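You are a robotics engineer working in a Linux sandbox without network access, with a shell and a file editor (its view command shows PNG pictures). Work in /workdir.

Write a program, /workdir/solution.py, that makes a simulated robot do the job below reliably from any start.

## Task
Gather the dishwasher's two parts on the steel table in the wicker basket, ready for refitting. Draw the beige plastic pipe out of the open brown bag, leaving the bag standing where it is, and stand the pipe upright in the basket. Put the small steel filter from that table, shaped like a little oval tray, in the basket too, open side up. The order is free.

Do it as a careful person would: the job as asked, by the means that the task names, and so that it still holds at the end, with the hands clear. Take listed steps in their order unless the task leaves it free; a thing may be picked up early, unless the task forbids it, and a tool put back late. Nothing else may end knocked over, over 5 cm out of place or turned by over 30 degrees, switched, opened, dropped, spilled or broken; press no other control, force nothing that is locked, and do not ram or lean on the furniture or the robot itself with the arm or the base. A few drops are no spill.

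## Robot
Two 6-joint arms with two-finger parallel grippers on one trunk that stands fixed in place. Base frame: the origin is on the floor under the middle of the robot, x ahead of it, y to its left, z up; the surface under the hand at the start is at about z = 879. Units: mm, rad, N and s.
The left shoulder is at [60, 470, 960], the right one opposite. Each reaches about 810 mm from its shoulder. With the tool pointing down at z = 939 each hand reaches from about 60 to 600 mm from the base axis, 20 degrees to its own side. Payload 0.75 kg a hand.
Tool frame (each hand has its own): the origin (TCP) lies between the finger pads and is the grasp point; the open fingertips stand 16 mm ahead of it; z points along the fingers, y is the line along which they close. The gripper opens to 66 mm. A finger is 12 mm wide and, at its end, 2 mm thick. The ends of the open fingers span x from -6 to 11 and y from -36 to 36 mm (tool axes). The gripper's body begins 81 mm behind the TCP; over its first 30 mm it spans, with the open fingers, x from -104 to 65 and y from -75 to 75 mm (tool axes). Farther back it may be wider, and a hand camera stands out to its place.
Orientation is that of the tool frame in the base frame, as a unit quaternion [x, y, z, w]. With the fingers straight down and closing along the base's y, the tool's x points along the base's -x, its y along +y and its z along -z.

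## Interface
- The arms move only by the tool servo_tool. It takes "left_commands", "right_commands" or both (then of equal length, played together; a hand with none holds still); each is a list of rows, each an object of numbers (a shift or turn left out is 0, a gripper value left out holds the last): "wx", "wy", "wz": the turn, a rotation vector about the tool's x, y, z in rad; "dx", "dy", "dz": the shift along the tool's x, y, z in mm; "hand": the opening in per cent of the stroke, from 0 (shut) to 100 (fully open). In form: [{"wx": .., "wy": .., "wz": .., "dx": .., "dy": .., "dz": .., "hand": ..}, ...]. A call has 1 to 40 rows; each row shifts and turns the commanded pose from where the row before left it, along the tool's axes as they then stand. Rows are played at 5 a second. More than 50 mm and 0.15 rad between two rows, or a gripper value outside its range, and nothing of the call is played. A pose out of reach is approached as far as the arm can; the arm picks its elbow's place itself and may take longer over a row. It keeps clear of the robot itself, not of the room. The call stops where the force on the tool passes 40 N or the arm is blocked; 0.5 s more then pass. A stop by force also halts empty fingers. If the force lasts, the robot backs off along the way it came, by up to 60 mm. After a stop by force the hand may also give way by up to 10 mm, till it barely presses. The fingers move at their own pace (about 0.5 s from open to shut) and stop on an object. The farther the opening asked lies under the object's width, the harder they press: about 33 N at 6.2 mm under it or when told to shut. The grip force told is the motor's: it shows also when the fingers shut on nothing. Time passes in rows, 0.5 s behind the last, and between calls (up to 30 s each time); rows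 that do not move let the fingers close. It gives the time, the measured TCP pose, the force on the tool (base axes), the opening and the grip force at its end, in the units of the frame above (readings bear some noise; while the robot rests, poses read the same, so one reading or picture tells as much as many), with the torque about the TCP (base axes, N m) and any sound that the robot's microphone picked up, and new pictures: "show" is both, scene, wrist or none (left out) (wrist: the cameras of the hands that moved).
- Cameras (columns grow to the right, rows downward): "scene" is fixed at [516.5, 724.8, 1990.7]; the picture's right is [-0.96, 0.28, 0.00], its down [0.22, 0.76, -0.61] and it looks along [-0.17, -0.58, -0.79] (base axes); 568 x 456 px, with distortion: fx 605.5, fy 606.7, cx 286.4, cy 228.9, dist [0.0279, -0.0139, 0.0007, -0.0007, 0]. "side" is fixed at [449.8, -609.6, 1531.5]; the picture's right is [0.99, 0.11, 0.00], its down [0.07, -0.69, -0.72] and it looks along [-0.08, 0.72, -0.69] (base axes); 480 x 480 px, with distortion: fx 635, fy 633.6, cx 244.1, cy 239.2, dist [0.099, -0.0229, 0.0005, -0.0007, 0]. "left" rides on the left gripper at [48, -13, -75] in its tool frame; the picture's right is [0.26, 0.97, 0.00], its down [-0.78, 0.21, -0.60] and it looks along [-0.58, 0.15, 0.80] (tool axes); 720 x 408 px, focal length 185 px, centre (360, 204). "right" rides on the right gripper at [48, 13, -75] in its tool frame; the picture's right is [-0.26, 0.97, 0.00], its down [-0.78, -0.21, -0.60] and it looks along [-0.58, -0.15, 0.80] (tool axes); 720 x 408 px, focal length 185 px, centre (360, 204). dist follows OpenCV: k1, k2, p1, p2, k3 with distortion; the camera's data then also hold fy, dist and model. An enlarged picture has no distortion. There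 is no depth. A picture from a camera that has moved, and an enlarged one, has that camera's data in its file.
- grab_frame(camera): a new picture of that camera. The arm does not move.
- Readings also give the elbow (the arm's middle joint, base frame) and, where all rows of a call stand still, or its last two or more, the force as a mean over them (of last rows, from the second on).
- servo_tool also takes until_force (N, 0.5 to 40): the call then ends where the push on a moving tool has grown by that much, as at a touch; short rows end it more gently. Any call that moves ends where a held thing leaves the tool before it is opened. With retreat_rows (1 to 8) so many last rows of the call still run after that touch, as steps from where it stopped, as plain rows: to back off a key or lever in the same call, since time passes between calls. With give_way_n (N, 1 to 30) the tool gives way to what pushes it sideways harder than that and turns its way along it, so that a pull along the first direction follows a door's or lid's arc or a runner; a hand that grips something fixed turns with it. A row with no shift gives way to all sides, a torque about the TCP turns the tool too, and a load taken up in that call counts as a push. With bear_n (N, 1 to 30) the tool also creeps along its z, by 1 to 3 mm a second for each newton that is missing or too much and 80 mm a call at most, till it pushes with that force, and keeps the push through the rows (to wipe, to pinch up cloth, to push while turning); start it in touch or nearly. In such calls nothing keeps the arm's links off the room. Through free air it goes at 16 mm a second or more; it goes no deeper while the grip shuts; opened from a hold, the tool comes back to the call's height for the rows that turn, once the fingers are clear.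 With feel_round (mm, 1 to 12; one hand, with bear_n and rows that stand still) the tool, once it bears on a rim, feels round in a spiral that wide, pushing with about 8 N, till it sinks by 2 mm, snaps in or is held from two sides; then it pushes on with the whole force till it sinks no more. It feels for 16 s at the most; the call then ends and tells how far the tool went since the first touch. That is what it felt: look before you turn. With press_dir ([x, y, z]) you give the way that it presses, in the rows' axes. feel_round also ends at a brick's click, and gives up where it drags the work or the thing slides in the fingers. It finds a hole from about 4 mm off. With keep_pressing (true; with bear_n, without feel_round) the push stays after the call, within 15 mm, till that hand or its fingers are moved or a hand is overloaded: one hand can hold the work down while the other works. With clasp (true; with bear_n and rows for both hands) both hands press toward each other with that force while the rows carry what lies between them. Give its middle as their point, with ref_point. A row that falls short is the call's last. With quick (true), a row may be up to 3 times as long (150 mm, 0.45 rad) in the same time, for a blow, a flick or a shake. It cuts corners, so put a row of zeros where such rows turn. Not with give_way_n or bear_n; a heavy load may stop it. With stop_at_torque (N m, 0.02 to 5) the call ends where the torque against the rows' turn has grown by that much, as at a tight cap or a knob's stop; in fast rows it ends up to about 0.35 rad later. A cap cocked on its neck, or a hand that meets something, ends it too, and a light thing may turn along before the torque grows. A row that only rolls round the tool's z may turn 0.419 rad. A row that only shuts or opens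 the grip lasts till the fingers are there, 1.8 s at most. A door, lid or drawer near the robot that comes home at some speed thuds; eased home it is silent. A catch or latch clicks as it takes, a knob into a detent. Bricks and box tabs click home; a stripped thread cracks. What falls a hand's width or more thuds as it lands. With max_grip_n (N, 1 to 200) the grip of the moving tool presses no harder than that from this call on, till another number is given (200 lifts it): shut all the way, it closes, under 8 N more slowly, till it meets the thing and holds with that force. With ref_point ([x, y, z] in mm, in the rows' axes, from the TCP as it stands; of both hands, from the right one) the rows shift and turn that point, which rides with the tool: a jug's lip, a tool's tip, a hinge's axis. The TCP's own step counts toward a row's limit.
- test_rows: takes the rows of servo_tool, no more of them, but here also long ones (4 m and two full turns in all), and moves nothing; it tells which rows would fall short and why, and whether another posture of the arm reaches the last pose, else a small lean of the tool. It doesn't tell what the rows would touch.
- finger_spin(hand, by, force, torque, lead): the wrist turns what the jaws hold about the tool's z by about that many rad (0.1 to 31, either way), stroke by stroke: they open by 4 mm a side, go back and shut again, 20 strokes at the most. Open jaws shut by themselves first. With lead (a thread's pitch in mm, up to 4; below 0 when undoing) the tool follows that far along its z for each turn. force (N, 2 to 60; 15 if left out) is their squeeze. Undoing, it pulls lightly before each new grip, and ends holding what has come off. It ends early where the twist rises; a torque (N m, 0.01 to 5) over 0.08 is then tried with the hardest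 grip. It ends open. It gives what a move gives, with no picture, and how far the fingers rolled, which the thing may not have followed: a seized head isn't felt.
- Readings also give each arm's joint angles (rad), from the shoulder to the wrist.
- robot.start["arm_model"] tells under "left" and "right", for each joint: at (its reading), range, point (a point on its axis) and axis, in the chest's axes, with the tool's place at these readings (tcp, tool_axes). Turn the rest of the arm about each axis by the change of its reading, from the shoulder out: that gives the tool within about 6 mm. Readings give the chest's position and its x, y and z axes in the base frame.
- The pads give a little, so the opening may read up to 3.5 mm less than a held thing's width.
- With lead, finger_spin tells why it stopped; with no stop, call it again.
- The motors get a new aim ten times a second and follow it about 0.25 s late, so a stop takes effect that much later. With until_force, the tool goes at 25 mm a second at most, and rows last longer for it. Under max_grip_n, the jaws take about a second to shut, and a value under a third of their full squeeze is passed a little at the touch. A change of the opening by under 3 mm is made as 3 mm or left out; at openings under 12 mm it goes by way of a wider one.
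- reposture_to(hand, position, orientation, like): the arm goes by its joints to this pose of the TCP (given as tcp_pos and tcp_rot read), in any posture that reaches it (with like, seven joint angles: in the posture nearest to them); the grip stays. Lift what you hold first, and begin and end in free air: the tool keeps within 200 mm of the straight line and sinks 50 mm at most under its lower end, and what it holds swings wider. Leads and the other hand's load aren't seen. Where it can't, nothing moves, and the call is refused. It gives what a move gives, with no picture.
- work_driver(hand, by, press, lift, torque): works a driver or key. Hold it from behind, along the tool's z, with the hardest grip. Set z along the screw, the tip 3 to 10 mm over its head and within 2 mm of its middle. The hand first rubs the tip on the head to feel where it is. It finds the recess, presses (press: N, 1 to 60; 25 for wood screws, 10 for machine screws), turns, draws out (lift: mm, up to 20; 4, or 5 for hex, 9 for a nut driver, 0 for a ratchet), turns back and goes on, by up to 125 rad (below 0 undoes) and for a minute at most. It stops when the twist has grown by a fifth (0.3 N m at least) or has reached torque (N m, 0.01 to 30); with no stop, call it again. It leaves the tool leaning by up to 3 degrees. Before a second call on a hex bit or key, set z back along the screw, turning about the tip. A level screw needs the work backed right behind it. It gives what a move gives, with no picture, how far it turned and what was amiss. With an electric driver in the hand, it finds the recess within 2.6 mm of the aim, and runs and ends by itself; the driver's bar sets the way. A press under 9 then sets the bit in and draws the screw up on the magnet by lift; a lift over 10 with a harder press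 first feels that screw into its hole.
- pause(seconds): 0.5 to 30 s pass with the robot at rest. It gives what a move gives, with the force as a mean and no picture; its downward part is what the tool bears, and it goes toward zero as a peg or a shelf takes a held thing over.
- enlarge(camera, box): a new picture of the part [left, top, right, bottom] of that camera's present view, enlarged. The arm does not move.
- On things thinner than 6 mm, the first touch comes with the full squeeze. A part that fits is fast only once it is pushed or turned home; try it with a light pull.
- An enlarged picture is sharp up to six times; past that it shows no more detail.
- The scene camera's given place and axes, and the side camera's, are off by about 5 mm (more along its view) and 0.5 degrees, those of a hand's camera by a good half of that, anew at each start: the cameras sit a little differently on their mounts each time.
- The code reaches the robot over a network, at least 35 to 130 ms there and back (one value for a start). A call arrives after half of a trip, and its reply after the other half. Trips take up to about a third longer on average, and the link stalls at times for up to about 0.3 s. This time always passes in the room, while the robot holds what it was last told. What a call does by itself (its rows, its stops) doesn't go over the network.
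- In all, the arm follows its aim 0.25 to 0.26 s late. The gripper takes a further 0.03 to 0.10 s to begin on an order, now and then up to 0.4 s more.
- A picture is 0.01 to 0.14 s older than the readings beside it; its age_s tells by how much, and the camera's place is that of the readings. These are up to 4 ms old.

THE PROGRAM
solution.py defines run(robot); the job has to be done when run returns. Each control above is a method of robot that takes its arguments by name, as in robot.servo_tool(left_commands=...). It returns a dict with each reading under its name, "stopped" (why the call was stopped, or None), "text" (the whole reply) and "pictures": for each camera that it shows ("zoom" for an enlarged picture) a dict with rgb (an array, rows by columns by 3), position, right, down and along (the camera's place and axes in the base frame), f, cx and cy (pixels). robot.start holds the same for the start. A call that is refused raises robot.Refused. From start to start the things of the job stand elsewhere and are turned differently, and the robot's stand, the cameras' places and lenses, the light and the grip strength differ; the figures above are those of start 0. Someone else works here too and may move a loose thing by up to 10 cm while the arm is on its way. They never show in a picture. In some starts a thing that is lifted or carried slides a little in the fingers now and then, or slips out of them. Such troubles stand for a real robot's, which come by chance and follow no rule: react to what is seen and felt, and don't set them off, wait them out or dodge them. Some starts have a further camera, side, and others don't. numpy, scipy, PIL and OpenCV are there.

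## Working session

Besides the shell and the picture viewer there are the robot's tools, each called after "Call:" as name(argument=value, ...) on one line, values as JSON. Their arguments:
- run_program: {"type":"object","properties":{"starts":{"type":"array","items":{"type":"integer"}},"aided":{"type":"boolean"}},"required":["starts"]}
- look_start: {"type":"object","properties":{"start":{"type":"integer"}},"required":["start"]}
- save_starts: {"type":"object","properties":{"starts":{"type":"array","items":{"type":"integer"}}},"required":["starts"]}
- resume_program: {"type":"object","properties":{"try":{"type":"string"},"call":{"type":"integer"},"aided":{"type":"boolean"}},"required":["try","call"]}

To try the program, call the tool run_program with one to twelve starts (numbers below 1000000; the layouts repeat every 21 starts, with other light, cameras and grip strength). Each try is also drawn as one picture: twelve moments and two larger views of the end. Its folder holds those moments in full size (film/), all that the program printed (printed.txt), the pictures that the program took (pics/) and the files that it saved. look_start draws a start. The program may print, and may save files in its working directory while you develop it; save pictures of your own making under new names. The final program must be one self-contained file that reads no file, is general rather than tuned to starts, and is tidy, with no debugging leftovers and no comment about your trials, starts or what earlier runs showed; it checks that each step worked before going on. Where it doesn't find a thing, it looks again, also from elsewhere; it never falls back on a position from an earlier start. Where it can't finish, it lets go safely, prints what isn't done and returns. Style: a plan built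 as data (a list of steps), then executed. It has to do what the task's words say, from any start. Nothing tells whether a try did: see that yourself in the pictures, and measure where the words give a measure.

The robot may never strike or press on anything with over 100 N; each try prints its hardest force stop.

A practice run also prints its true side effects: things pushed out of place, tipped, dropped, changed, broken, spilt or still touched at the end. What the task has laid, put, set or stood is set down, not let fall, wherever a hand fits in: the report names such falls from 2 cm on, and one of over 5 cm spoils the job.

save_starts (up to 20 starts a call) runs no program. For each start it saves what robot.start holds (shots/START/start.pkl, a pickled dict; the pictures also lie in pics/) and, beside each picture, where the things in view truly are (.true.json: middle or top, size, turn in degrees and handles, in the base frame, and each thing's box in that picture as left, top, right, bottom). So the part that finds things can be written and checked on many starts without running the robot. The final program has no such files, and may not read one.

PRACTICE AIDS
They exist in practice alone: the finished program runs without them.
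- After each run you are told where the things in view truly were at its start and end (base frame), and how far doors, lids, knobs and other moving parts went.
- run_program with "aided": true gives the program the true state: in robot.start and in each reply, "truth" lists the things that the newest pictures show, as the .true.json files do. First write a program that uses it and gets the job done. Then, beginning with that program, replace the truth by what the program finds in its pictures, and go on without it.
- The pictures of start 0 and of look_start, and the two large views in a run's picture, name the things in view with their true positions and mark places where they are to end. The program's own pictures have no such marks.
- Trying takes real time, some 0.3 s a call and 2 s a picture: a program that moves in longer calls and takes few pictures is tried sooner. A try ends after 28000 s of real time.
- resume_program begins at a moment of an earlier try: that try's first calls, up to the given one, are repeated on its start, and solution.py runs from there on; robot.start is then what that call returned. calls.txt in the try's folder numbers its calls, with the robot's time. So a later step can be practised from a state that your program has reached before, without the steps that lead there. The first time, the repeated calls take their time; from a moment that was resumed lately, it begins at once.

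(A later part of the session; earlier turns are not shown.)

```bash
cd /workdir && cat src/a_head* src/b_kin* src/c_room* src/d_plan*
```

```text
"""Gather the dishwasher's filter and overflow pipe in the wicker basket.

The left hand pinches the filter by a wall and sets it down in the basket. The
right hand then takes the pipe by its cap, draws it straight out of the bag and
stands it beside the filter. Units: mm, rad, N; places are in the base frame.
"""
from contextlib import suppress
from copy import copy
from dataclasses import dataclass
from functools import lru_cache
from itertools import tee
from typing import Callable

import cv2
import numpy as np
from scipy.spatial.transform import Rotation

UP = np.array([0.0, 0.0, 1.0])
TABLE = 879.0


class Setback(Exception):
    """A step did not work as planned."""


# ---------------------------------------------------------------- helpers

def soft_min(*margins):
    """Smooth minimum of margins given in mm."""
    return -5.0 * np.logaddexp.reduce(-np.array(np.broadcast_arrays(*margins)) / 5.0)


def maximise(score, centre, spread, tries=120, rounds=10):
    """Cross-entropy search for the row of parameters with the highest score."""
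    rng = np.random.default_rng(0)
    best, top = np.array(centre, float), -np.inf
    mean, cov = best, np.diag(np.square(spread))
    for _ in range(rounds):
        rows = np.vstack([best, rng.multivariate_normal(mean, cov, tries, method="svd")])
        values = score(rows)
        order = np.argsort(-values)[:tries // 6]
        best, top = rows[order[0]], values[order[0]]
        step = rows[order] - mean
        cov = 0.25 * cov + 0.75 * step.T @ step / len(step)
        mean = rows[order].mean(0)
    return best, top


def turn(axes, *angles):
    """Rotation matrices for successive turns about the named moving axes."""
    angles = np.stack(np.broadcast_arrays(*angles), -1)
    matrices = Rotation.from_euler(axes, angles.reshape(-1, len(axes))).as_matrix()
    return matrices.reshape(angles.shape[:-1] + (3, 3))


def unit(vectors):
    return vectors / (np.linalg.norm(vectors, axis=-1, keepdims=True) + 1e-9)


def wrapped(angle):
    return (angle + np.pi) % (2 * np.pi) - np.pi


def vector(x, y, z):
    return np.stack(np.broadcast_arrays(x, y, z), -1).astype(float)


@dataclass
class Pose:
    """A place and an orientation, or a batch of them."""
    pos: np.ndarray
    rot: np.ndarray

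    def __matmul__(self, other):
        return Pose(self.pos + (self.rot @ other.pos[..., None])[..., 0], self.rot @ other.rot)

    def inverse(self):
        back = np.swapaxes(self.rot, -1, -2)
        return Pose(-(back @ self.pos[..., None])[..., 0], back)

    def carry(self, points):
        """Points given in this frame, in the frame that the pose is given in."""
        return points @ np.swapaxes(self.rot, -1, -2) + self.pos[..., None, :]

    def moved(self, shift):
        return Pose(self.pos + shift, self.rot)

    @property
    def yaw(self):
        return np.arctan2(self.rot[..., 1, 0], self.rot[..., 0, 0])

    @property
    def tilt(self):
        return np.arccos(np.clip(self.rot[..., 2, 2], -1, 1))

    def righted(self):
        return Pose(self.pos, turn("Z", self.yaw))


def upright(x, y, z, yaw=0.0):
    return Pose(vector(x, y, z), turn("Z", yaw))


# ---------------------------------------------------------------- the things and the room

@dataclass(frozen=True)
class Shape:
    """An upright prism with rounded corners, with its origin in the middle of its top."""
    length: float
    width: float
    corner: float
    height: float = 0.0
    wall: float = 0.0

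    def ring(self, count, inset=0.0, depth=0.0):
        """Evenly spaced points round the shape, anticlockwise from above."""
        angle = (np.arange(97) + 0.5) * np.pi / 48
        round_ = np.c_[np.cos(angle), np.sin(angle)]
        centres = np.sign(round_) * (np.array([self.length, self.width]) / 2 - self.corner)
        line = centres + round_ * (self.corner - inset)
        run = np.r_[0, np.cumsum(np.linalg.norm(np.diff(line, axis=0), axis=1))]
        stations = (np.arange(count) + 0.5) * run[-1] / count
        return vector(np.interp(stations, run, line[:, 0]), np.interp(stations, run, line[:, 1]), -depth)

    def hull(self):
        return np.vstack([self.ring(24), self.ring(24, depth=self.height)])

    def across(self, pose, points):
        """Signed distance of points from the outline, along the shape's top."""
        local = (points - pose.pos) @ pose.rot
        x = np.abs(local[..., 0]) - (self.length / 2 - self.corner)
        y = np.abs(local[..., 1]) - (self.width / 2 - self.corner)
        return np.hypot(np.maximum(x, 0), np.maximum(y, 0)) + np.minimum(np.maximum(x, y), 0) - self.corner

    def distance(self, pose, points):
        across, up = self.across(pose, points), (points - pose.pos) @ pose.rot[:, 2]
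        if self.wall:
            across = np.maximum(across, -self.wall - across)
        up = np.maximum(up, -self.height - up)
        return np.hypot(np.maximum(across, 0), np.maximum(up, 0)) + np.minimum(np.maximum(across, up), 0)


BASKET = Shape(238.0, 168.0, 31.0, 65.0, wall=11.0)
FILTER = Shape(92.0, 67.0, 24.0, 32.0)
PAN = Shape(325.0, 176.0, 20.0, 100.0)
BAG = Shape(91.0, 64.0, 10.0, 138.0)
PIPE = Shape(40.0, 40.0, 20.0, 172.0)
HOOD = Shape(800.0, 800.0, 1.0, 600.0)
RACK = Shape(600.0, 600.0, 1.0, 90.0)
BASKET_FLOOR, BAG_FLOOR, HOOD_EDGE = 4.0, 3.0, 1295.0
PIPE_OVER_BAG = BAG_FLOOR + PIPE.height - BAG.height
WORK_X, WORK_Y = (270.0, 790.0), (-300.0, 420.0)


def dishwasher(bag):
    """Keep-out zones for the raised hood and its rack, which lie to the right of the bag."""
    side = min(-195.0, bag.pos[1] - 45)
    return [(HOOD, upright(280 + HOOD.length / 2, side - HOOD.width / 2, HOOD_EDGE + HOOD.height)),
            (RACK, upright(320 + RACK.length / 2, side - 70 - RACK.width / 2, TABLE + RACK.height))]


def in_basket(basket, shape, x, y):
    """Top of a thing that stands on the basket's floor at x, y from its middle."""
    return basket.pos + vector(x, y, BASKET_FLOOR + shape.height - BASKET.height) @ basket.rot.T


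def foot(pipe):
    return pipe.pos - PIPE.height * pipe.rot[..., 2]


def wall_gap(basket, points):
    """How far points lie inside the basket's wall."""
    return -BASKET.wall - BASKET.across(basket, points)


# ---------------------------------------------------------------- the shape of an arm

UPPER_ARM = np.array([60.0, 0.0, 300.0])
FOREARM, HAND_LENGTH, FULL_REACH, FULL_OPENING = 300.0, 200.0, 604.0, 66.0
JOINT_LOW = np.array([-3.05, -1.81, 0.04, -3.05, -1.83, -3.05])
JOINT_HIGH = np.array([3.05, 1.22, 3.10, 3.05, 2.19, 3.05])
LEVEL_TOOL = turn("Y", np.pi / 2)


def aim(heading, pitch, roll=0.0):
    """Tool orientation: pitch 0 is level, pi/2 is down; roll pi puts the camera on top."""
    return turn("ZYX", heading, pitch, roll) @ LEVEL_TOOL


def box_edges(xs, ys, zs, step=11.0):
    """Points along the edges of a box."""
    lines = [np.linspace(*ends, int((ends[1] - ends[0]) / step) + 2) for ends in (xs, ys, zs)]
    grid = np.stack(np.meshgrid(*lines), -1).reshape(-1, 3)
    return grid[sum(np.isin(grid[:, i], ends) for i, ends in enumerate((xs, ys, zs))) >= 2]


class Linkage:
    """Kinematics of one arm. `skew` and `shift` take the hand as the motors tell it to where it truly is."""

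    def __init__(self, hand):
        self.hand, self.side = hand, {"left": -1.0, "right": 1.0}[hand]
        self.shoulder = np.array([60.0, -470.0 * self.side, 960.0])
        self.skew, self.shift = np.eye(3), np.zeros(3)

    def bearing(self, pos):
        """Direction from the shoulder to a place."""
        out = pos - self.shoulder
        return np.arctan2(out[..., 1], out[..., 0])

    def chain(self, q):
        """The tool pose as the motors tell it, the wrist and the elbow, for six joint angles."""
        waist, shoulder, elbow, twist, bend, roll = np.moveaxis(q, -1, 0)
        joint = self.shoulder + turn("ZY", self.side * waist, shoulder) @ UPPER_ARM
        forearm = turn("ZY", self.side * waist, shoulder + elbow - np.pi / 2)
        rot = forearm @ turn("XYX", self.side * twist, bend, self.side * roll) @ LEVEL_TOOL
        wrist = joint + FOREARM * forearm[..., 0]
        return Pose(wrist + HAND_LENGTH * rot[..., 2], rot), wrist, joint

    def pose(self, q):
        told = self.chain(q)[0]
        return Pose(told.pos + self.shift, self.skew @ told.rot)

    def solve(self, tool):
        """Joint angles (elbow up, wrist bent forward) and the reach left to spare."""
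        rot, upper = self.skew.T @ tool.rot, np.linalg.norm(UPPER_ARM)
        wrist = tool.pos - self.shift - HAND_LENGTH * rot[..., 2]
        waist, out = self.bearing(wrist), wrist - self.shoulder
        reach, rise = np.linalg.norm(out, axis=-1), np.arctan2(out[..., 2], np.hypot(out[..., 0], out[..., 1]))
        span = np.clip(reach, 60.0, FULL_REACH + 1)
        above = np.arccos((upper**2 + span**2 - FOREARM**2) / (2 * upper * span))
        below = np.arccos((FOREARM**2 + span**2 - upper**2) / (2 * FOREARM * span))
        shoulder = np.arctan2(UPPER_ARM[2], UPPER_ARM[0]) - rise - above
        m = np.swapaxes(turn("ZY", waist, below - rise), -1, -2) @ rot @ LEVEL_TOOL.T
        q = [self.side * waist, shoulder, below - rise - shoulder + np.pi / 2,
             self.side * np.arctan2(m[..., 1, 0], -m[..., 2, 0]), np.arccos(np.clip(m[..., 0, 0], -1, 1)),
             self.side * np.arctan2(m[..., 0, 1], m[..., 0, 2])]
        return np.stack(q, -1), FULL_REACH - reach

    def folded(self, heading, radius=330.0, z=1090.0, pitch=0.7):
        """A posture with the hand straight ahead of the shoulder, above all that is on the table."""
        pos = vector(*(self.shoulder[:2] + radius * np.array([np.cos(heading), np.sin(heading)])), z)
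        return self.solve(Pose(pos + self.shift, self.skew @ aim(heading, pitch)))[0]

    def raised(self, tool, rise):
        """The pose that much higher, leaning outward as far as the reach demands."""
        heading = self.bearing(tool.pos)
        poses = Pose(tool.pos + rise * UP, turn("ZYZ", heading, -0.025 * np.arange(30), -heading) @ tool.rot)
        return Pose(poses.pos, poses.rot[np.minimum(self.solve(poses)[1], 2.0).argmax()])

    def ease(self, tool):
        """Margin, scaled like a clearance, from full stretch, joint limits and a straight wrist."""
        q, spare = self.solve(tool)
        to_limit = np.minimum(q - JOINT_LOW, JOINT_HIGH - q).min(-1)
        return soft_min(12 + 2.5 * spare, 100 * to_limit, 90 * (q[..., 4] - 0.12))

    @lru_cache
    def parts(self, opening):
        """The gripper in its tool frame, as convex sets of points: two fingers, then the body."""
        z = np.linspace(16, -80, 11)
        half, inner, outer = (np.interp(-z, [-16, 15, 42, 58, 80], size) for size in
                              ([6, 16, 26, 27, 21], [0, 2, 4, 6, 6], [2, 13, 25, 27, 28]))
        fingers = [np.vstack([vector(edge * half, side * (opening / 2 + face), z)
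                              for edge in (-1, 1) for face in (inner, outer)]) for side in (-1, 1)]
        lens = 13 * self.side
        return fingers + [box_edges((-20, 20), (-76, 76), (-100, -72)),
                          box_edges((-114, -62), (-22, 22), (-140, -98)),
                          box_edges((39, 61), (lens - 11, lens + 11), (-87, -65)),
                          box_edges((-34, 30), (-30, 30), (-230, -100), step=25.0)]

    def clearance(self, tool, opening, obstacles):
        """Least distance from the gripper and the forearm to the obstacles."""
        points = tool.carry(np.vstack(self.parts(opening)))
        _, wrist, elbow = self.chain(self.solve(tool)[0])
        forearm = elbow[..., None, :] + np.linspace(0, 1, 6)[:, None] * (wrist - elbow)[..., None, :]
        return np.min([np.minimum(shape.distance(pose, points).min(-1), shape.distance(pose, forearm).min(-1) - 35)
                       for shape, pose in obstacles], axis=0)


# ---------------------------------------------------------------- choosing grips and places
# A grip is the tool's pose in the frame of the thing that it holds.

PINCH_DEPTH, PINCH_OPENING, RELEASE_OPENING = 9.0, 33.0, 20.0
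DRAW_OUT, OVER_RIM, STAND_OFF, PIPE_REACH = BAG.height + 20.0, BASKET.height + 20.0, 65.0, 785.0


def filter_grip(quarter, side, pitch, bank=0.0):
    """The tool heads along a wall of the filter, with that wall between its fingers."""
    across = (FILTER.length if quarter % 2 else FILTER.width) / 2 - 1.5
    heading = quarter * np.pi / 2
    return Pose(turn("Z", heading) @ [0.0, side * across, -PINCH_DEPTH], turn("ZX", heading, bank) @ aim(0.0, pitch))


def filter_placement(arm, basket, grip, x, y, swing, lean):
    """Pose of the held filter on the basket's floor, leaning a little if that helps the reach."""
    spot = in_basket(basket, FILTER, x, y)
    closing = np.arctan2(-grip.rot[..., 0, 1], grip.rot[..., 1, 1])
    return Pose(spot + UP * (np.abs(np.sin(lean)) * 38)[..., None],
                turn("ZYZ", arm.bearing(spot) + swing, -lean, -closing))


def placement_margin(arm, basket, grip, obstacles, x, y, swing, lean):
    """How safely the filter goes down there, and how much room it leaves where the other arm can stand the pipe."""
    pose = filter_placement(arm, basket, grip, x, y, swing, lean)
    tool = pose @ grip
    spots = in_basket(basket, FILTER, *np.mgrid[-80:81:16, -45:46:15].reshape(2, -1))
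    good = np.minimum(wall_gap(basket, spots) - PIPE.corner,
                      2 * (PIPE_REACH - np.linalg.norm(spots - Linkage("right").shoulder + 140 * UP, axis=1)))
    room = np.minimum(good, FILTER.across(Pose(pose.pos[:, None], pose.rot), spots) - PIPE.corner).max(-1)
    return soft_min(arm.ease(tool), arm.clearance(tool, RELEASE_OPENING, obstacles), room,
                    wall_gap(basket, pose.carry(FILTER.ring(16))).min(-1)) - 5 * (lean / 0.25)**2


def plan_filter_grip(arm, tray, basket, obstacles, tried):
    """Quarter, side, pitch and bank of a grip that suits both taking and placing the filter; rather a wall untried."""
    options = []
    for quarter in range(4):
        swing = wrapped(tray.yaw + quarter * np.pi / 2 - arm.bearing(tray.pos))
        for side in (-1, 1) if abs(swing) < 2.0 else ():
            def score(rows):
                pitch, bank = rows[:, :2].T
                tool = tray @ filter_grip(quarter, side, pitch, bank)
                take = soft_min(arm.ease(tool), arm.clearance(tool, PINCH_OPENING, obstacles) - 3)
                put = placement_margin(arm, basket, filter_grip(quarter, side, pitch), obstacles, *rows[:, 2:].T)
                awkward = 3 * (pitch - 1.35)**2 + 4 * (bank / 0.15)**2 + 3 * (quarter % 2) + swing**2
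                return soft_min(take, put, 100 * (pitch - 0.55), 24) - awkward
            row, value = maximise(score, [1.1, 0, 0, 0, 0, 0], [0.25, 0.08, 30, 15, 0.4, 0.1], rounds=12)
            options.append((value - 3 * tried.count((quarter, side)), quarter, side, *row[:2]))
    return max(options)[1:]


def plan_filter_place(arm, grip, basket, obstacles):
    """Pose in which to set the held filter down."""
    row, _ = max((maximise(lambda rows: placement_margin(arm, basket, grip, obstacles, *rows.T),
                           [x, 0, 0, 0], [25, 18, 0.5, 0.1]) for x in (-35, 35)), key=lambda option: option[1])
    return filter_placement(arm, basket, grip, *row)


def pipe_grip(pitch):
    """The tool holds the cap from the side, with its camera on top, as low as the bag's rim allows."""
    return Pose(vector(0.0, 0.0, -np.interp(pitch, [0.0, 0.3], [8.0, 15.0])), aim(0.0, pitch, np.pi))


def at_pipe(arm, cap, swing, grip):
    """Tool pose for an upright pipe, heading by `swing` off the line from the shoulder."""
    return Pose(cap, turn("Z", arm.bearing(cap) + swing)) @ grip


def backed_off(tool, distance=STAND_OFF, rise=15.0):
    return tool.moved(-distance * tool.rot[..., 2] + rise * UP)


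def pipe_margin(arm, tool, rise, obstacles, tight=0.0):
    """How safely the hand gets to this pose from the side and rises from it, its wrist twisted one way only."""
    poses = (tool, backed_off(tool), tool.moved(rise * UP))
    gripping = np.minimum(*(arm.clearance(tool, opening, obstacles) for opening in (FULL_OPENING, PIPE.width)))
    return soft_min(*map(arm.ease, poses), -100 * arm.solve(tool)[0][..., 3], gripping + tight,
                    *(arm.clearance(pose, FULL_OPENING, obstacles) for pose in poses[1:]))


def standing_margin(arm, grip, basket, tray, obstacles, x, y, swing):
    """How safely the pipe goes down at this spot of the basket."""
    cap = in_basket(basket, PIPE, x, y)
    free = wall_gap(basket, cap) if tray is None else np.minimum(wall_gap(basket, cap), FILTER.across(tray, cap) - 4)
    tool = at_pipe(arm, cap, swing, grip)
    return soft_min(free - PIPE.corner, pipe_margin(arm, tool, OVER_RIM + 5, obstacles), 30) - 2 * swing**2


def best_of_both_ends(score, centre, spread):
    """The best row, whose first number lies along the basket, searched for from both its ends."""
    return max((maximise(score, [x, *centre], [15, *spread], tries=72) for x in (-70, 70)),
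               key=lambda option: option[1])[0]


def plan_pipe_take(arm, cap, basket, tray, obstacles):
    """Tool pose at the cap, at a pitch that also suits standing the pipe in the basket."""
    def score(rows):
        swing, pitch = rows[:, 3:].T
        take = pipe_margin(arm, at_pipe(arm, cap, swing, pipe_grip(pitch)), DRAW_OUT, obstacles, tight=10.0)
        put = standing_margin(arm, pipe_grip(pitch), basket, tray, obstacles, *rows[:, :3].T)
        return soft_min(take - 2 * swing**2, put) - 4 * (pitch - 0.5)**2
    swing, pitch = best_of_both_ends(score, [0, -0.3, -0.3, 0.3], [25, 0.2, 0.2, 0.15])[3:]
    return at_pipe(arm, cap, swing, pipe_grip(pitch))


def plan_pipe_place(arm, grip, basket, tray, obstacles):
    """Tool pose at which the held pipe stands upright on the basket's floor."""
    x, y, swing = best_of_both_ends(lambda rows: standing_margin(arm, grip, basket, tray, obstacles, *rows.T),
                                    [0, -0.3], [25, 0.2])
    return at_pipe(arm, in_basket(basket, PIPE, x, y), swing, grip)


def plan_outlook(arm, start, stand, obstacles):
    """A posture, close to that for standing the pipe, to which the empty hand can safely swing for a look."""
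    def score(rows):
        tool = backed_off(stand, rows[:, :1], rows[:, 1:])
        q = arm.solve(tool)[0]
        way = arm.clearance(arm.pose(np.linspace(start, q, 7)[1:]), FULL_OPENING, obstacles).min(0)
        return (soft_min(way, arm.ease(tool) + 15, 20 - 100 * q[:, 3], 30)
                - 0.08 * np.linalg.norm(rows - [75, 45], axis=1))
    return arm.solve(backed_off(stand, *maximise(score, [75, 60], [20, 25], tries=48, rounds=6)[0]))[0]


def plan_detour(arm, start, end, grip, bag):
    """A pose as high as the start, from which the held pipe can sink to the end without brushing the bag."""
    def via(rows):
        return end.moved(vector(rows[..., 0], rows[..., 1], start.pos[2] - end.pos[2]))

    def score(rows):
        gap = BAG.across(bag, foot(via(rows) @ grip.inverse())) - PIPE.corner
        return soft_min(gap, 25 + 4 * arm.solve(via(rows))[1], 35) - 0.1 * np.linalg.norm(rows, axis=1)
    return via(maximise(score, [0, 0], [25, 25], tries=72)[0])
```

```bash
cd /workdir && cat src/e_arm* src/f_vis*
```

```text
# ---------------------------------------------------------------- moving an arm

class Arm(Linkage):
    """Moves one arm along joint paths and makes up for its sag and friction."""

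    def __init__(self, robot, hand, readings):
        super().__init__(hand)
        self.robot, self.readings = robot, readings
        self.goal = self.command = self.joints
        self.learned = np.zeros((2, 6))
        self.levelled = False
        self.load = self.taken_at = None

    @property
    def joints(self):
        return np.delete(self.readings[self.hand + "_joint angles"], 2)

    @property
    def tool(self):
        return self.pose(self.joints)

    @property
    def opening(self):
        return self.readings[self.hand + "_width"]

    @property
    def held(self):
        return self.tool @ self.load.inverse()

    def correct(self, view, offset):
        """The hand, and with it this view from it, truly lies that much farther on."""
        self.shift, view.camera = self.shift + offset, view.camera.moved(offset)

    def lead(self, q, direction=0):
        """How far each joint's command must lead for the joint to arrive at q, moving that way."""
        tool, wrist, _ = self.chain(q)
        lever = np.hypot(*((tool.pos + wrist) / 2 - self.shoulder)[:2])
        down, up = self.learned + 1e-3 * np.array([[-3, -10 - 0.072 * lever, -18, -4, -8, -5], [3, -5, 5, 4, 4, 5]])
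        return (up + down) / 2 + direction * (up - down) / 2

    def take_in(self, reply, steered=True):
        """Note a reply; False if the arm did not end where it was sent."""
        self.readings.update(reply)
        followed = steered and not reply["stopped"] and "short" not in reply["text"]
        if not followed:
            self.goal, self.command = self.joints, self.joints + self.lead(self.joints)
        if self.load is not None and ("left the tool" in (reply["stopped"] or "") or self.opening < 0.6):
            self.load = None
            raise Setback(f"the load slipped out of the {self.hand} hand")
        return followed

    def play(self, commands, opening=None, **options):
        """Send joint commands as rows of the tool."""
        rows = []
        for command in commands:
            step = self.chain(self.command)[0].inverse() @ self.chain(command)[0]
            count = int(max(np.linalg.norm(step.pos) / 40, Rotation.from_matrix(step.rot).magnitude() / 0.13)) + 1
            poses = self.chain(np.linspace(self.command, command, count + 1))[0]
            steps = Pose(poses.pos[:-1], poses.rot[:-1]).inverse() @ Pose(poses.pos[1:], poses.rot[1:])
            for values in np.c_[steps.pos, Rotation.from_matrix(steps.rot).as_rotvec()].tolist():
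                rows.append(dict(zip(("dx", "dy", "dz", "wx", "wy", "wz"), values)))
            self.command = command
        if opening is not None:
            rows[0]["hand"] = 100.0 * opening / FULL_OPENING
        return all(self.take_in(self.robot.servo_tool(**{self.hand + "_commands": rows[first:first + 40]}, **options))
                   for first in range(0, len(rows), 40))

    def trace(self, path):
        """Follow a list of joint angles and come to rest at the last."""
        commands, last = [], self.joints
        for q in path:
            direction = np.sign(q - last) * (np.abs(q - last) > 0.0015)
            last = np.where(direction != 0, q, last)
            if not commands:
                commands.append(self.joints + self.lead(q, direction))
            commands.append(q + self.lead(q, direction))
        self.goal = q
        if not self.play(commands + [commands[-1]] * 2 + [q + self.lead(q)]):
            return False
        miss = 0.7 * np.clip(q - self.joints, -0.015, 0.015)
        self.learned = 0.8 * self.learned + [miss * (direction < 0), miss * (direction > 0)]
        return True

    def line(self, target, step):
        """Joint angles along the straight line to a pose of the tool."""
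        start = self.pose(self.goal)
        spin = Rotation.from_matrix(start.rot.T @ target.rot).as_rotvec()
        count = int(max(np.linalg.norm(target.pos - start.pos) / step, np.linalg.norm(spin) / 0.1)) + 1
        share = np.linspace(0, 1, count + 1)[1:, None]
        path, spare = self.solve(Pose(start.pos + share * (target.pos - start.pos),
                                      start.rot @ Rotation.from_rotvec(share * spin).as_matrix()))
        if spare[-1] < -6 or np.abs(np.diff(path, axis=0, prepend=self.goal[None])).max() > 1.5:
            raise Setback(f"a place is out of the {self.hand} arm's reach")
        return path

    def move(self, target, step=25.0, within=8.0, arrivals=3):
        """Take the tool to a pose. Friction alone can set off a force stop, so go on while there is headway."""
        nearest, fruitless = np.inf, 0
        while fruitless < 4:
            arrivals -= self.trace(self.line(target, step))
            off = self.tool.inverse() @ target
            miss = max(np.linalg.norm(off.pos), 50 * Rotation.from_matrix(off.rot).magnitude())
            if miss < within or (miss < 12 and (arrivals <= 0 or fruitless >= 2)):
                return
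            fruitless = 0 if miss < nearest - 2 else fruitless + 1
            nearest, step = min(nearest, miss), min(step, 8.0)
        raise Setback(f"the {self.hand} arm is held up")

    def swing(self, q):
        """Go by the joints to a posture."""
        for _ in range(6):
            command = q + self.lead(q)
            tool = self.chain(command)[0]
            try:
                reply = self.robot.reposture_to(
                    hand=self.hand, position=tool.pos.tolist(), like=np.insert(command, 2, 0.0).tolist(),
                    orientation=Rotation.from_matrix(tool.rot).as_quat().tolist())
                self.goal, self.command = q, command
                arrived = self.take_in(reply)
            except self.robot.Refused:
                arrived = False
            if not arrived:
                count = int(np.abs(q - self.goal).max() / 0.04) + 1
                arrived = self.trace(np.linspace(self.goal, q, count + 1)[1:])
            if arrived and np.abs(self.joints - q).max() < 0.15:
                return
        raise Setback(f"the {self.hand} arm is held up")

    def travel(self, target, step=25.0):
        """Take the tool through free air to a pose; by the joints, if no straight line leads there."""
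        try:
            self.line(target, step)
        except Setback:
            self.swing(self.solve(target)[0])
        self.move(target, step, within=5)

    def touch_down(self, lowest):
        """Sink, pressing lightly, until the load rests on something; False if nothing is met above that height."""
        for _ in range(10):
            height = self.tool.pos[2]
            reply = self.robot.servo_tool(**{self.hand + "_commands": [{"dx": 0.0}] * 12}, bear_n=2.0,
                                          press_dir=(-UP @ self.tool.rot).tolist())
            self.take_in(reply, steered=False)
            resting = self.tool.pos[2] > height - 5 and not reply["stopped"]
            if resting or self.tool.pos[2] < lowest:
                break
        self.swing(self.joints)  # Ends the push, which would make the hand sag once it opens.
        return resting

    def set_fingers(self, opening, force=None):
        self.play([self.command] * 4, opening, **({"max_grip_n": force} if force else {}))


# ---------------------------------------------------------------- reading a picture

def grey_balance(picture):
    """Log of red over blue for the grey things that fill most of a picture."""
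    rgb = picture["rgb"].astype(np.float32)
    usable = (rgb.max(2) < 240) & (rgb.min(2) > 25)
    return float(np.median(np.log((rgb[..., 0] + 4) / (rgb[..., 2] + 4))[usable])) if usable.any() else 0.0


class View:
    """One picture, read at points of the room. Hidden points read as NaN."""

    def __init__(self, picture, grey, height_doubt=0.0):
        self.picture, self.height_doubt, self.cache = picture, height_doubt, {}
        left, _, right = np.linalg.svd(np.c_[picture["right"], picture["down"], picture["along"]])
        self.camera = Pose(np.array(picture["position"], float), left @ right)
        red, green, blue = np.moveaxis(picture["rgb"].astype(np.float32), -1, 0)
        warmth, redness = (cv2.GaussianBlur(np.log((red + 4) / (other + 4)), (0, 0), 0.8) - share * grey
                           for other, share in ((blue, 1.0), (green, 0.4)))
        self.hidden = np.zeros(red.shape, np.uint8)
        self.channels = {"light": np.log((red + green + blue) / 3 + 12),
                         "glow": np.log(np.maximum(red - float(np.exp(grey)) * blue, 0) + 25),
                         "warm": np.clip((warmth - 0.2) / 0.3, 0, 1),
                         "tinted": np.clip((np.abs(warmth) - 0.25) / 0.2, 0, 1),
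                         "yellow": np.clip((warmth - 3 * redness - 0.15) / 0.2, 0, 1) * (warmth > 0.6) * (green > 50)}

    def project(self, points):
        """Column and row of each point, counted from the middle of the first pixel."""
        lens = self.picture
        local = ((points - self.camera.pos) @ self.camera.rot).astype(np.float32)
        depth = np.maximum(local[..., 2], 1.0)
        x, y = local[..., 0] / depth, local[..., 1] / depth
        if "dist" in lens:
            square = np.minimum(x * x + y * y, 1.0)
            stretch = 1 + square * (float(lens["dist"][0]) + square * float(lens["dist"][1]))
            x, y = x * stretch, y * stretch
        return (x * float(lens["f"]) + float(lens["cx"] - 0.5),
                y * float(lens.get("fy", lens["f"])) + float(lens["cy"] - 0.5))

    def rays(self, pixels):
        """Directions in which pixels of an undistorted picture look."""
        flat = (pixels + 0.5 - [self.picture["cx"], self.picture["cy"]]) / self.picture["f"]
        return vector(flat[..., 0], flat[..., 1], 1.0) @ self.camera.rot.T

    def scale(self, point):
        """Pixels to the millimetre on a level surface at a point."""
        sight = point - self.camera.pos
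        slant = np.sqrt(max(abs(sight[2]) / np.linalg.norm(sight), 0.3))
        return self.picture["f"] * slant / max(sight @ self.camera.rot[:, 2], 0.6 * np.linalg.norm(sight), 40.0)

    def hide(self, points, margin=3.0):
        """Leave out what lies behind the convex hull of these points."""
        spread = (points[:, None] + margin * np.vstack([np.eye(3), -np.eye(3)])).reshape(-1, 3)
        pixels = np.clip(np.stack(self.project(spread), -1), -2e4, 2e4)
        cv2.fillConvexPoly(self.hidden, cv2.convexHull(pixels.astype(np.int32)), 1)
        self.cache.clear()

    def unhidden(self):
        """The same view with nothing left out."""
        view = copy(self)
        view.hidden, view.cache = np.zeros_like(self.hidden), {}
        return view

    def layer(self, channel, blur, slope):
        """A blurred channel, or its gradient scaled so that every clear edge counts about 1."""
        blur = 1.4 ** max(0, round(np.log(blur) / np.log(1.4)))
        if (channel, blur, slope) not in self.cache:
            layer = cv2.GaussianBlur(self.channels[channel], (0, 0), 0.8 * blur)
            if slope:
                layer = 2.5 * blur * np.dstack(np.gradient(layer)[::-1])
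                steep = np.linalg.norm(layer, axis=2)
                layer /= (0.5 * steep + 0.7 * np.sqrt(cv2.GaussianBlur(steep**2, (0, 0), 2.5 * blur)) + 0.05)[..., None]
            layer[self.hidden > 0] = np.nan
            self.cache[channel, blur, slope] = layer.astype(np.float32)
        return self.cache[channel, blur, slope]

    def read(self, channel, blur, columns, rows, slope=False):
        return cv2.remap(self.layer(channel, blur, slope), columns, rows, cv2.INTER_LINEAR, borderValue=(np.nan,) * 4)

    def patch(self, points, channel, blur):
        return self.read(channel, blur, *self.project(points))

    def edge(self, curve, blur, **channels):
        """How well a curve lies on an edge in the best of the channels.

        A channel's value tells where it is higher: 1 left of the curve, -1 right of it, 0 either side.
        """
        columns, rows = self.project(curve)
        run_x, run_y = np.gradient(columns, axis=-1), np.gradient(rows, axis=-1)
        length, matches = np.hypot(run_x, run_y) + 1e-6, []
        for channel, side in channels.items():
            slope_x, slope_y = np.moveaxis(self.read(channel, blur, columns, rows, slope=True), -1, 0)
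            across, along = slope_x * run_y - slope_y * run_x, np.abs(slope_x * run_x + slope_y * run_y)
            matches.append(np.maximum((side * across if side else np.abs(across)) - 0.7 * along, -0.3 * length))
        return np.max(matches, axis=0) / length


def room_skew(view, degrees):
    """Turn of up to so many degrees that brings the room's straight edges onto the base axes; None if unclear."""
    grey = cv2.cvtColor(view.picture["rgb"], cv2.COLOR_RGB2GRAY)
    found = cv2.createLineSegmentDetector(cv2.LSD_REFINE_STD, 0.8, 0.7, 1.0).detect(
        (255 * (grey / 255) ** 0.6).astype(np.uint8))[0]
    ends = np.zeros((0, 2, 2)) if found is None else found.reshape(-1, 2, 2)
    lengths = np.linalg.norm(ends[:, 1] - ends[:, 0], axis=1)
    column, row = np.clip(ends.mean(1).astype(int), 0, np.array(grey.shape[::-1]) - 1).T
    usable = (lengths > 14) & (view.hidden[row, column] == 0)
    if usable.sum() < 15:
        return None
    rays = view.rays(ends[usable])
    normals, weights = unit(np.cross(rays[:, 0], rays[:, 1])), np.minimum(lengths[usable], 120)
    trials = Rotation.from_rotvec(np.radians(np.indices([2 * degrees + 1] * 3).reshape(3, -1).T - degrees)).as_matrix()
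    skew = trials[(np.exp(-(np.abs(trials @ normals.T).min(1) / 0.014) ** 2) @ weights).argmax()]
    for tolerance in (0.015, 0.012, 0.008, 0.008, 0.006, 0.006):
        turned = normals @ skew.T
        nearest = np.eye(3)[np.abs(turned).argmin(1)]
        errors, slopes = (turned * nearest).sum(1), np.cross(turned, nearest)
        trust = weights * np.exp(-(errors / tolerance) ** 2 / 2)
        firmness = slopes.T @ (slopes * trust[:, None]) + 10 * np.eye(3)
        skew = Rotation.from_rotvec(np.linalg.solve(firmness, -slopes.T @ (trust * errors))).as_matrix() @ skew
    return skew if trust.sum() > 0.28 * weights.sum() and np.linalg.eigvalsh(firmness)[0] > 70 else None


# ---------------------------------------------------------------- what the things look like
# A look lists weighted cues for a batch of poses. A perfect match of all of them adds up to about 1.

def weighted(weight, cues):
    return [(weight * share, cue) for share, cue in cues]


def tray_look(mouth, flange, count):
    """The look of a steel tray: a light flange round walls that are mostly darker, all of it grey."""
    lines = mouth.ring(count, depth=1.0), flange.ring(count, depth=1.0), mouth.ring(10, 6.0)

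    def look(view, pose, blur):
        inner, outer, inside = map(pose.carry, lines)
        return [(0.3, view.edge(inner, blur, light=-1)), (0.3, view.edge(inner, blur, light=0)),
                (0.4, view.edge(outer, blur, light=0, glow=-1)), (-0.6, view.patch(inside, "tinted", blur))]
    return look


FILTER_FLANGE = Shape(101.0, 76.0, 21.0)
filter_look = tray_look(Shape(89.0, 64.0, 24.0), FILTER_FLANGE, 32)
pan_look = tray_look(Shape(298.5, 149.5, 24.0), Shape(326.0, 177.0, 20.0), 48)
BASKET_LINES = BASKET.ring(48, -0.7, 2.5), BASKET.ring(48, 7.5, 2.5), BASKET.ring(24, 4.0), BASKET.ring(10, 30.0, 55.0)
BAG_SIDES = np.vstack([BAG.ring(14, 1.0, depth) for depth in (25.0, 50.0, 75.0)])
BAG_NORMALS = np.tile(unit(BAG.ring(14, 1.0) - BAG.ring(14, 3.0)), (3, 1))
BAG_PRINT = vector(*np.meshgrid([-24, -8, 8, 24], [-1, 1], [-50, -62, -74])).reshape(-1, 3) * [1, BAG.width / 2, 1]
BAG_MOUTH = BAG.ring(10, 14.0)


def laid_filter_look(view, pose, blur):
    """In the basket the filter lies in the shade, but stands out grey from the warm floor."""
    return [*filter_look(view, pose, blur), (0.3, view.edge(pose.carry(FILTER_FLANGE.ring(32)), blur, warm=-1))]


def basket_look(view, pose, blur):
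    """A glowing band of a rim round a warm floor."""
    outer, inner, rim, floor = map(pose.carry, BASKET_LINES)
    return [(0.55, view.edge(outer, blur, glow=1)), (0.25, view.edge(inner, blur, glow=-1, light=-1)),
            (0.15, view.patch(rim, "warm", blur)), (0.1, view.patch(floor, "warm", blur))]


def arc(view, pose, radius, depth, angles):
    """Points on a circle round the pipe's axis; angles count from the side that faces the camera."""
    axis = pose.rot[:, None, :, 2]
    right = unit(np.cross(axis, view.camera.pos - pose.pos[:, None]))
    angles = np.asarray(angles)[..., None]
    return (pose.pos[:, None] - np.asarray(depth)[..., None] * axis
            + radius * (np.cos(angles) * np.cross(right, axis) + np.sin(angles) * right))


def flanks(view, pose, radius, depths):
    """The two lines that bound a round part of the pipe as the camera sees it."""
    away = np.linalg.norm(np.cross(pose.rot[:, :, 2], view.camera.pos - pose.pos), axis=-1, keepdims=True)
    angle = np.arccos(radius / np.maximum(away, 1.05 * radius))
    return arc(view, pose, radius, depths[::-1], angle), arc(view, pose, radius, depths, -angle)


def cap_look(view, pose, blur):
    """The pipe's cap: a light disc over a shaded side."""
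    return [(0.4, view.edge(arc(view, pose, 20, 0, np.linspace(-1.3, 1.3, 10)), blur, light=1)),
            (0.4, view.edge(arc(view, pose, 20, 0, np.linspace(1.6, 4.7, 10)), blur, light=0)),
            *((0.1, view.edge(line, blur, light=0)) for line in flanks(view, pose, 20, np.linspace(3, 18, 4))),
            (-0.5, view.patch(arc(view, pose, 10, 0, np.arange(6.0)), "tinted", blur))]


def past_cap(view, pose, points):
    """1 for points of the pipe that its own cap does not hide, else NaN."""
    eye, local = (view.camera.pos - pose.pos)[:, None] @ pose.rot, (points - pose.pos[:, None]) @ pose.rot
    crossing = eye + (local - eye) * eye[..., 2:] / (eye - local)[..., 2:]
    return np.where(np.linalg.norm(crossing, axis=-1) > PIPE.corner + 2, 1.0, np.nan)


def pipe_look(view, pose, blur):
    """The whole pipe: cap, shaft and the black ring near its foot."""
    shaft = flanks(view, pose, 17, np.linspace(30, 155, 14))
    ring = arc(view, pose, 19.5, 161, np.linspace(-1.3, 1.3, 10))
    return [*weighted(0.4, cap_look(view, pose, blur)),
            *((0.22, view.edge(line, blur, light=0, glow=-1) * past_cap(view, pose, line)) for line in shaft),
            (0.16, view.edge(ring, blur, light=1) * past_cap(view, pose, ring))]


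def bag_look(view, pose, blur):
    """Brown sides with yellow print under a pale mouth, from which the cap may stand out."""
    sides, back = pose.carry(BAG_SIDES), np.swapaxes(pose.rot, -1, -2)
    facing = np.maximum((BAG_NORMALS @ back * unit(view.camera.pos - sides)).sum(-1), 0)
    across = (sides[:, :14] * np.cross(UP, view.camera.pos - pose.pos)[:, None]).sum(-1)
    right, left = (np.take_along_axis(sides, index[:, None, None], 1) for index in (across.argmax(1), across.argmin(1)))
    rise = UP * np.linspace(-100, 10, 8)[:, None]
    text = pose.carry(BAG_PRINT)
    readable = ((BAG_PRINT * [0, 1, 0]) @ back * (view.camera.pos - text)).sum(-1) > 0
    yellow = view.patch(text, "yellow", max(blur, 5 * view.scale(pose.pos.mean(0))))
    return [(0.25, view.patch(sides, "warm", blur) * facing / (facing.mean(-1, keepdims=True) + 0.01)),
            (0.15, view.edge(right + rise, blur, warm=1)), (0.15, view.edge(left + rise[::-1], blur, warm=1)),
            (0.2, 2 * readable * np.minimum(3 * yellow, 1)),
            (-0.3, view.patch(pose.carry(BAG_MOUTH), "warm", blur)),
            *weighted(0.25, cap_look(view, pose.moved(PIPE_OVER_BAG * UP), blur))]


# ---------------------------------------------------------------- finding things

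@dataclass
class Sighting:
    """A pose, its score, and the share of the thing that is in view there."""
    pose: Pose
    score: float
    share: float

    @property
    def match(self):
        """The score of what is in view."""
        return self.score / max(self.share, 0.15)

    @property
    def trust(self):
        """The score, with some allowance for what is hidden."""
        return self.score / np.sqrt(max(self.share, 0.15))


def rate(view, look, poses, blur):
    return sum(weight * np.nan_to_num(cue).mean(-1) for weight, cue in look(view, poses, blur))


def nudged(pose, rows):
    """The pose shifted and turned about its origin by rows of x, y, z and a rotation vector."""
    return Pose(pose.pos + rows[..., :3], Rotation.from_rotvec(rows[..., 3:]).as_matrix() @ pose.rot)


def fit(view, look, guess, spread, blurs, tries=120, rounds=6):
    """The best match within about `spread` of a guess, sharpening through blurs given in mm."""
    spread, row = np.array(spread, float), np.zeros(6)
    for stage, blur in enumerate(np.array(blurs) * view.scale(guess.pos)):
        def score(rows):
            return rate(view, look, nudged(guess, rows), blur) - 0.004 * np.square(rows / (spread + 1e-6)).sum(-1)
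        row = maximise(score, row, spread * 0.55**stage, tries, rounds)[0]
    cues = look(view, nudged(guess, row[None]), blur)
    return Sighting(nudged(guess, row), sum(weight * np.nan_to_num(cue).mean() for weight, cue in cues),
                    np.average([np.isfinite(cue).mean() for _, cue in cues], weights=[max(cue[0], 0) for cue in cues]))


def search(view, look, xs, ys, z, step, rotations, turn_spread, allowed=None, keep=5):
    """The best match over a grid of places and orientations."""
    spots = vector(*np.mgrid[xs[0]:xs[1] + 1:step, ys[0]:ys[1] + 1:step].reshape(2, -1), z)
    spots = spots[allowed(spots)] if allowed and allowed(spots).any() else spots
    blur = 0.55 * step * view.scale(spots.mean(0))
    scores = np.array([rate(view, look, Pose(spots, rot[None]), blur) for rot in rotations])
    best, found = scores.max(0), []
    for _ in range(keep):
        index = best.argmax()
        found.append(fit(view, look, Pose(spots[index], rotations[scores[:, index].argmax()]),
                         [0.7 * step, 0.7 * step, view.height_doubt, 0, 0, turn_spread],
                         [0.4 * step, 0.15 * step], 60, 5))
        best[np.linalg.norm(spots - spots[index], axis=1) < 3 * step] = -np.inf
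    return max(found, key=lambda seen: seen.trust)


def held_pipe(view, guess):
    """The pipe between the fingers, where it may have slid and swung a little: first its cap, then its lean."""
    seen = max((fit(view, cap_look, guess @ upright(0.0, 0.0, slide), [4, 4, 5, 0.07, 0.07, 0], [2.5, 1.2, 0.7])
                for slide in (-16.0, -8.0, 0.0, 8.0)), key=lambda seen: seen.trust)
    leans = np.c_[np.zeros((289, 3)), vector(*np.mgrid[-8:9, -8:9].reshape(2, -1) * 0.03, 0.0)]
    scores = rate(view, pipe_look, nudged(seen.pose, leans), 1.2 * view.scale(guess.pos))
    starts = [guess, *(nudged(seen.pose, lean) for lean in leans[np.argsort(-scores)[:3]])]
    return max((fit(view, pipe_look, start, [1.5, 1.5, 1.5, 0.025, 0.025, 0], [1.2, 0.7]) for start in starts),
               key=lambda seen: seen.trust)


@dataclass(frozen=True)
class Thing:
    """How to find a thing: the grid to search on, and the trust from which a sighting is sure."""
    name: str
    shape: Shape
    look: Callable
    step: float
    yaws: int
    sure: float

    def find(self, view, allowed=None):
        """Search the whole table."""
        return search(view, self.look, WORK_X, (WORK_Y[0], WORK_Y[1] + self.shape.width / 2),
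                      TABLE + self.shape.height, self.step,
                      turn("Z", np.arange(self.yaws) * np.pi / self.yaws), 2.0 / self.yaws, allowed)

    def near(self, view, guess, reach):
        """Search round a guess, keeping its orientation."""
        (x, y, z), step = guess.pos, self.step / 1.5
        reach = step * np.ceil(reach / step)
        rough = search(view, self.look, (x - reach, x + reach), (y - reach, y + reach), z, step,
                       guess.rot[None], 0.5 / self.yaws, keep=3)
        return self.track(view, rough.pose, 3.0)

    def track(self, view, guess, slack=5.0, tilt=0.0):
        """Refine a guess that is good to about `slack` mm."""
        return fit(view, self.look, guess, [slack, slack, min(view.height_doubt, slack), tilt, tilt,
                                            slack / self.shape.length], [0.8 * slack, 0.4 * slack, 0.7])


THE_BASKET = Thing("basket", BASKET, basket_look, 12.0, 18, 0.6)
THE_BAG = Thing("bag", BAG, bag_look, 8.0, 6, 0.5)
THE_FILTER = Thing("filter", FILTER, filter_look, 6.0, 10, 0.62)
THE_LAID_FILTER = Thing("filter", FILTER, laid_filter_look, 6.0, 10, 0.62)
THE_PAN = Thing("pan", PAN, pan_look, 12.0, 18, 0.42)
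THE_CAP = Thing("pipe", PIPE, cap_look, 5.0, 1, 0.62)
THE_PIPE = Thing("pipe", PIPE, pipe_look, 5.0, 1, 0.45)
```

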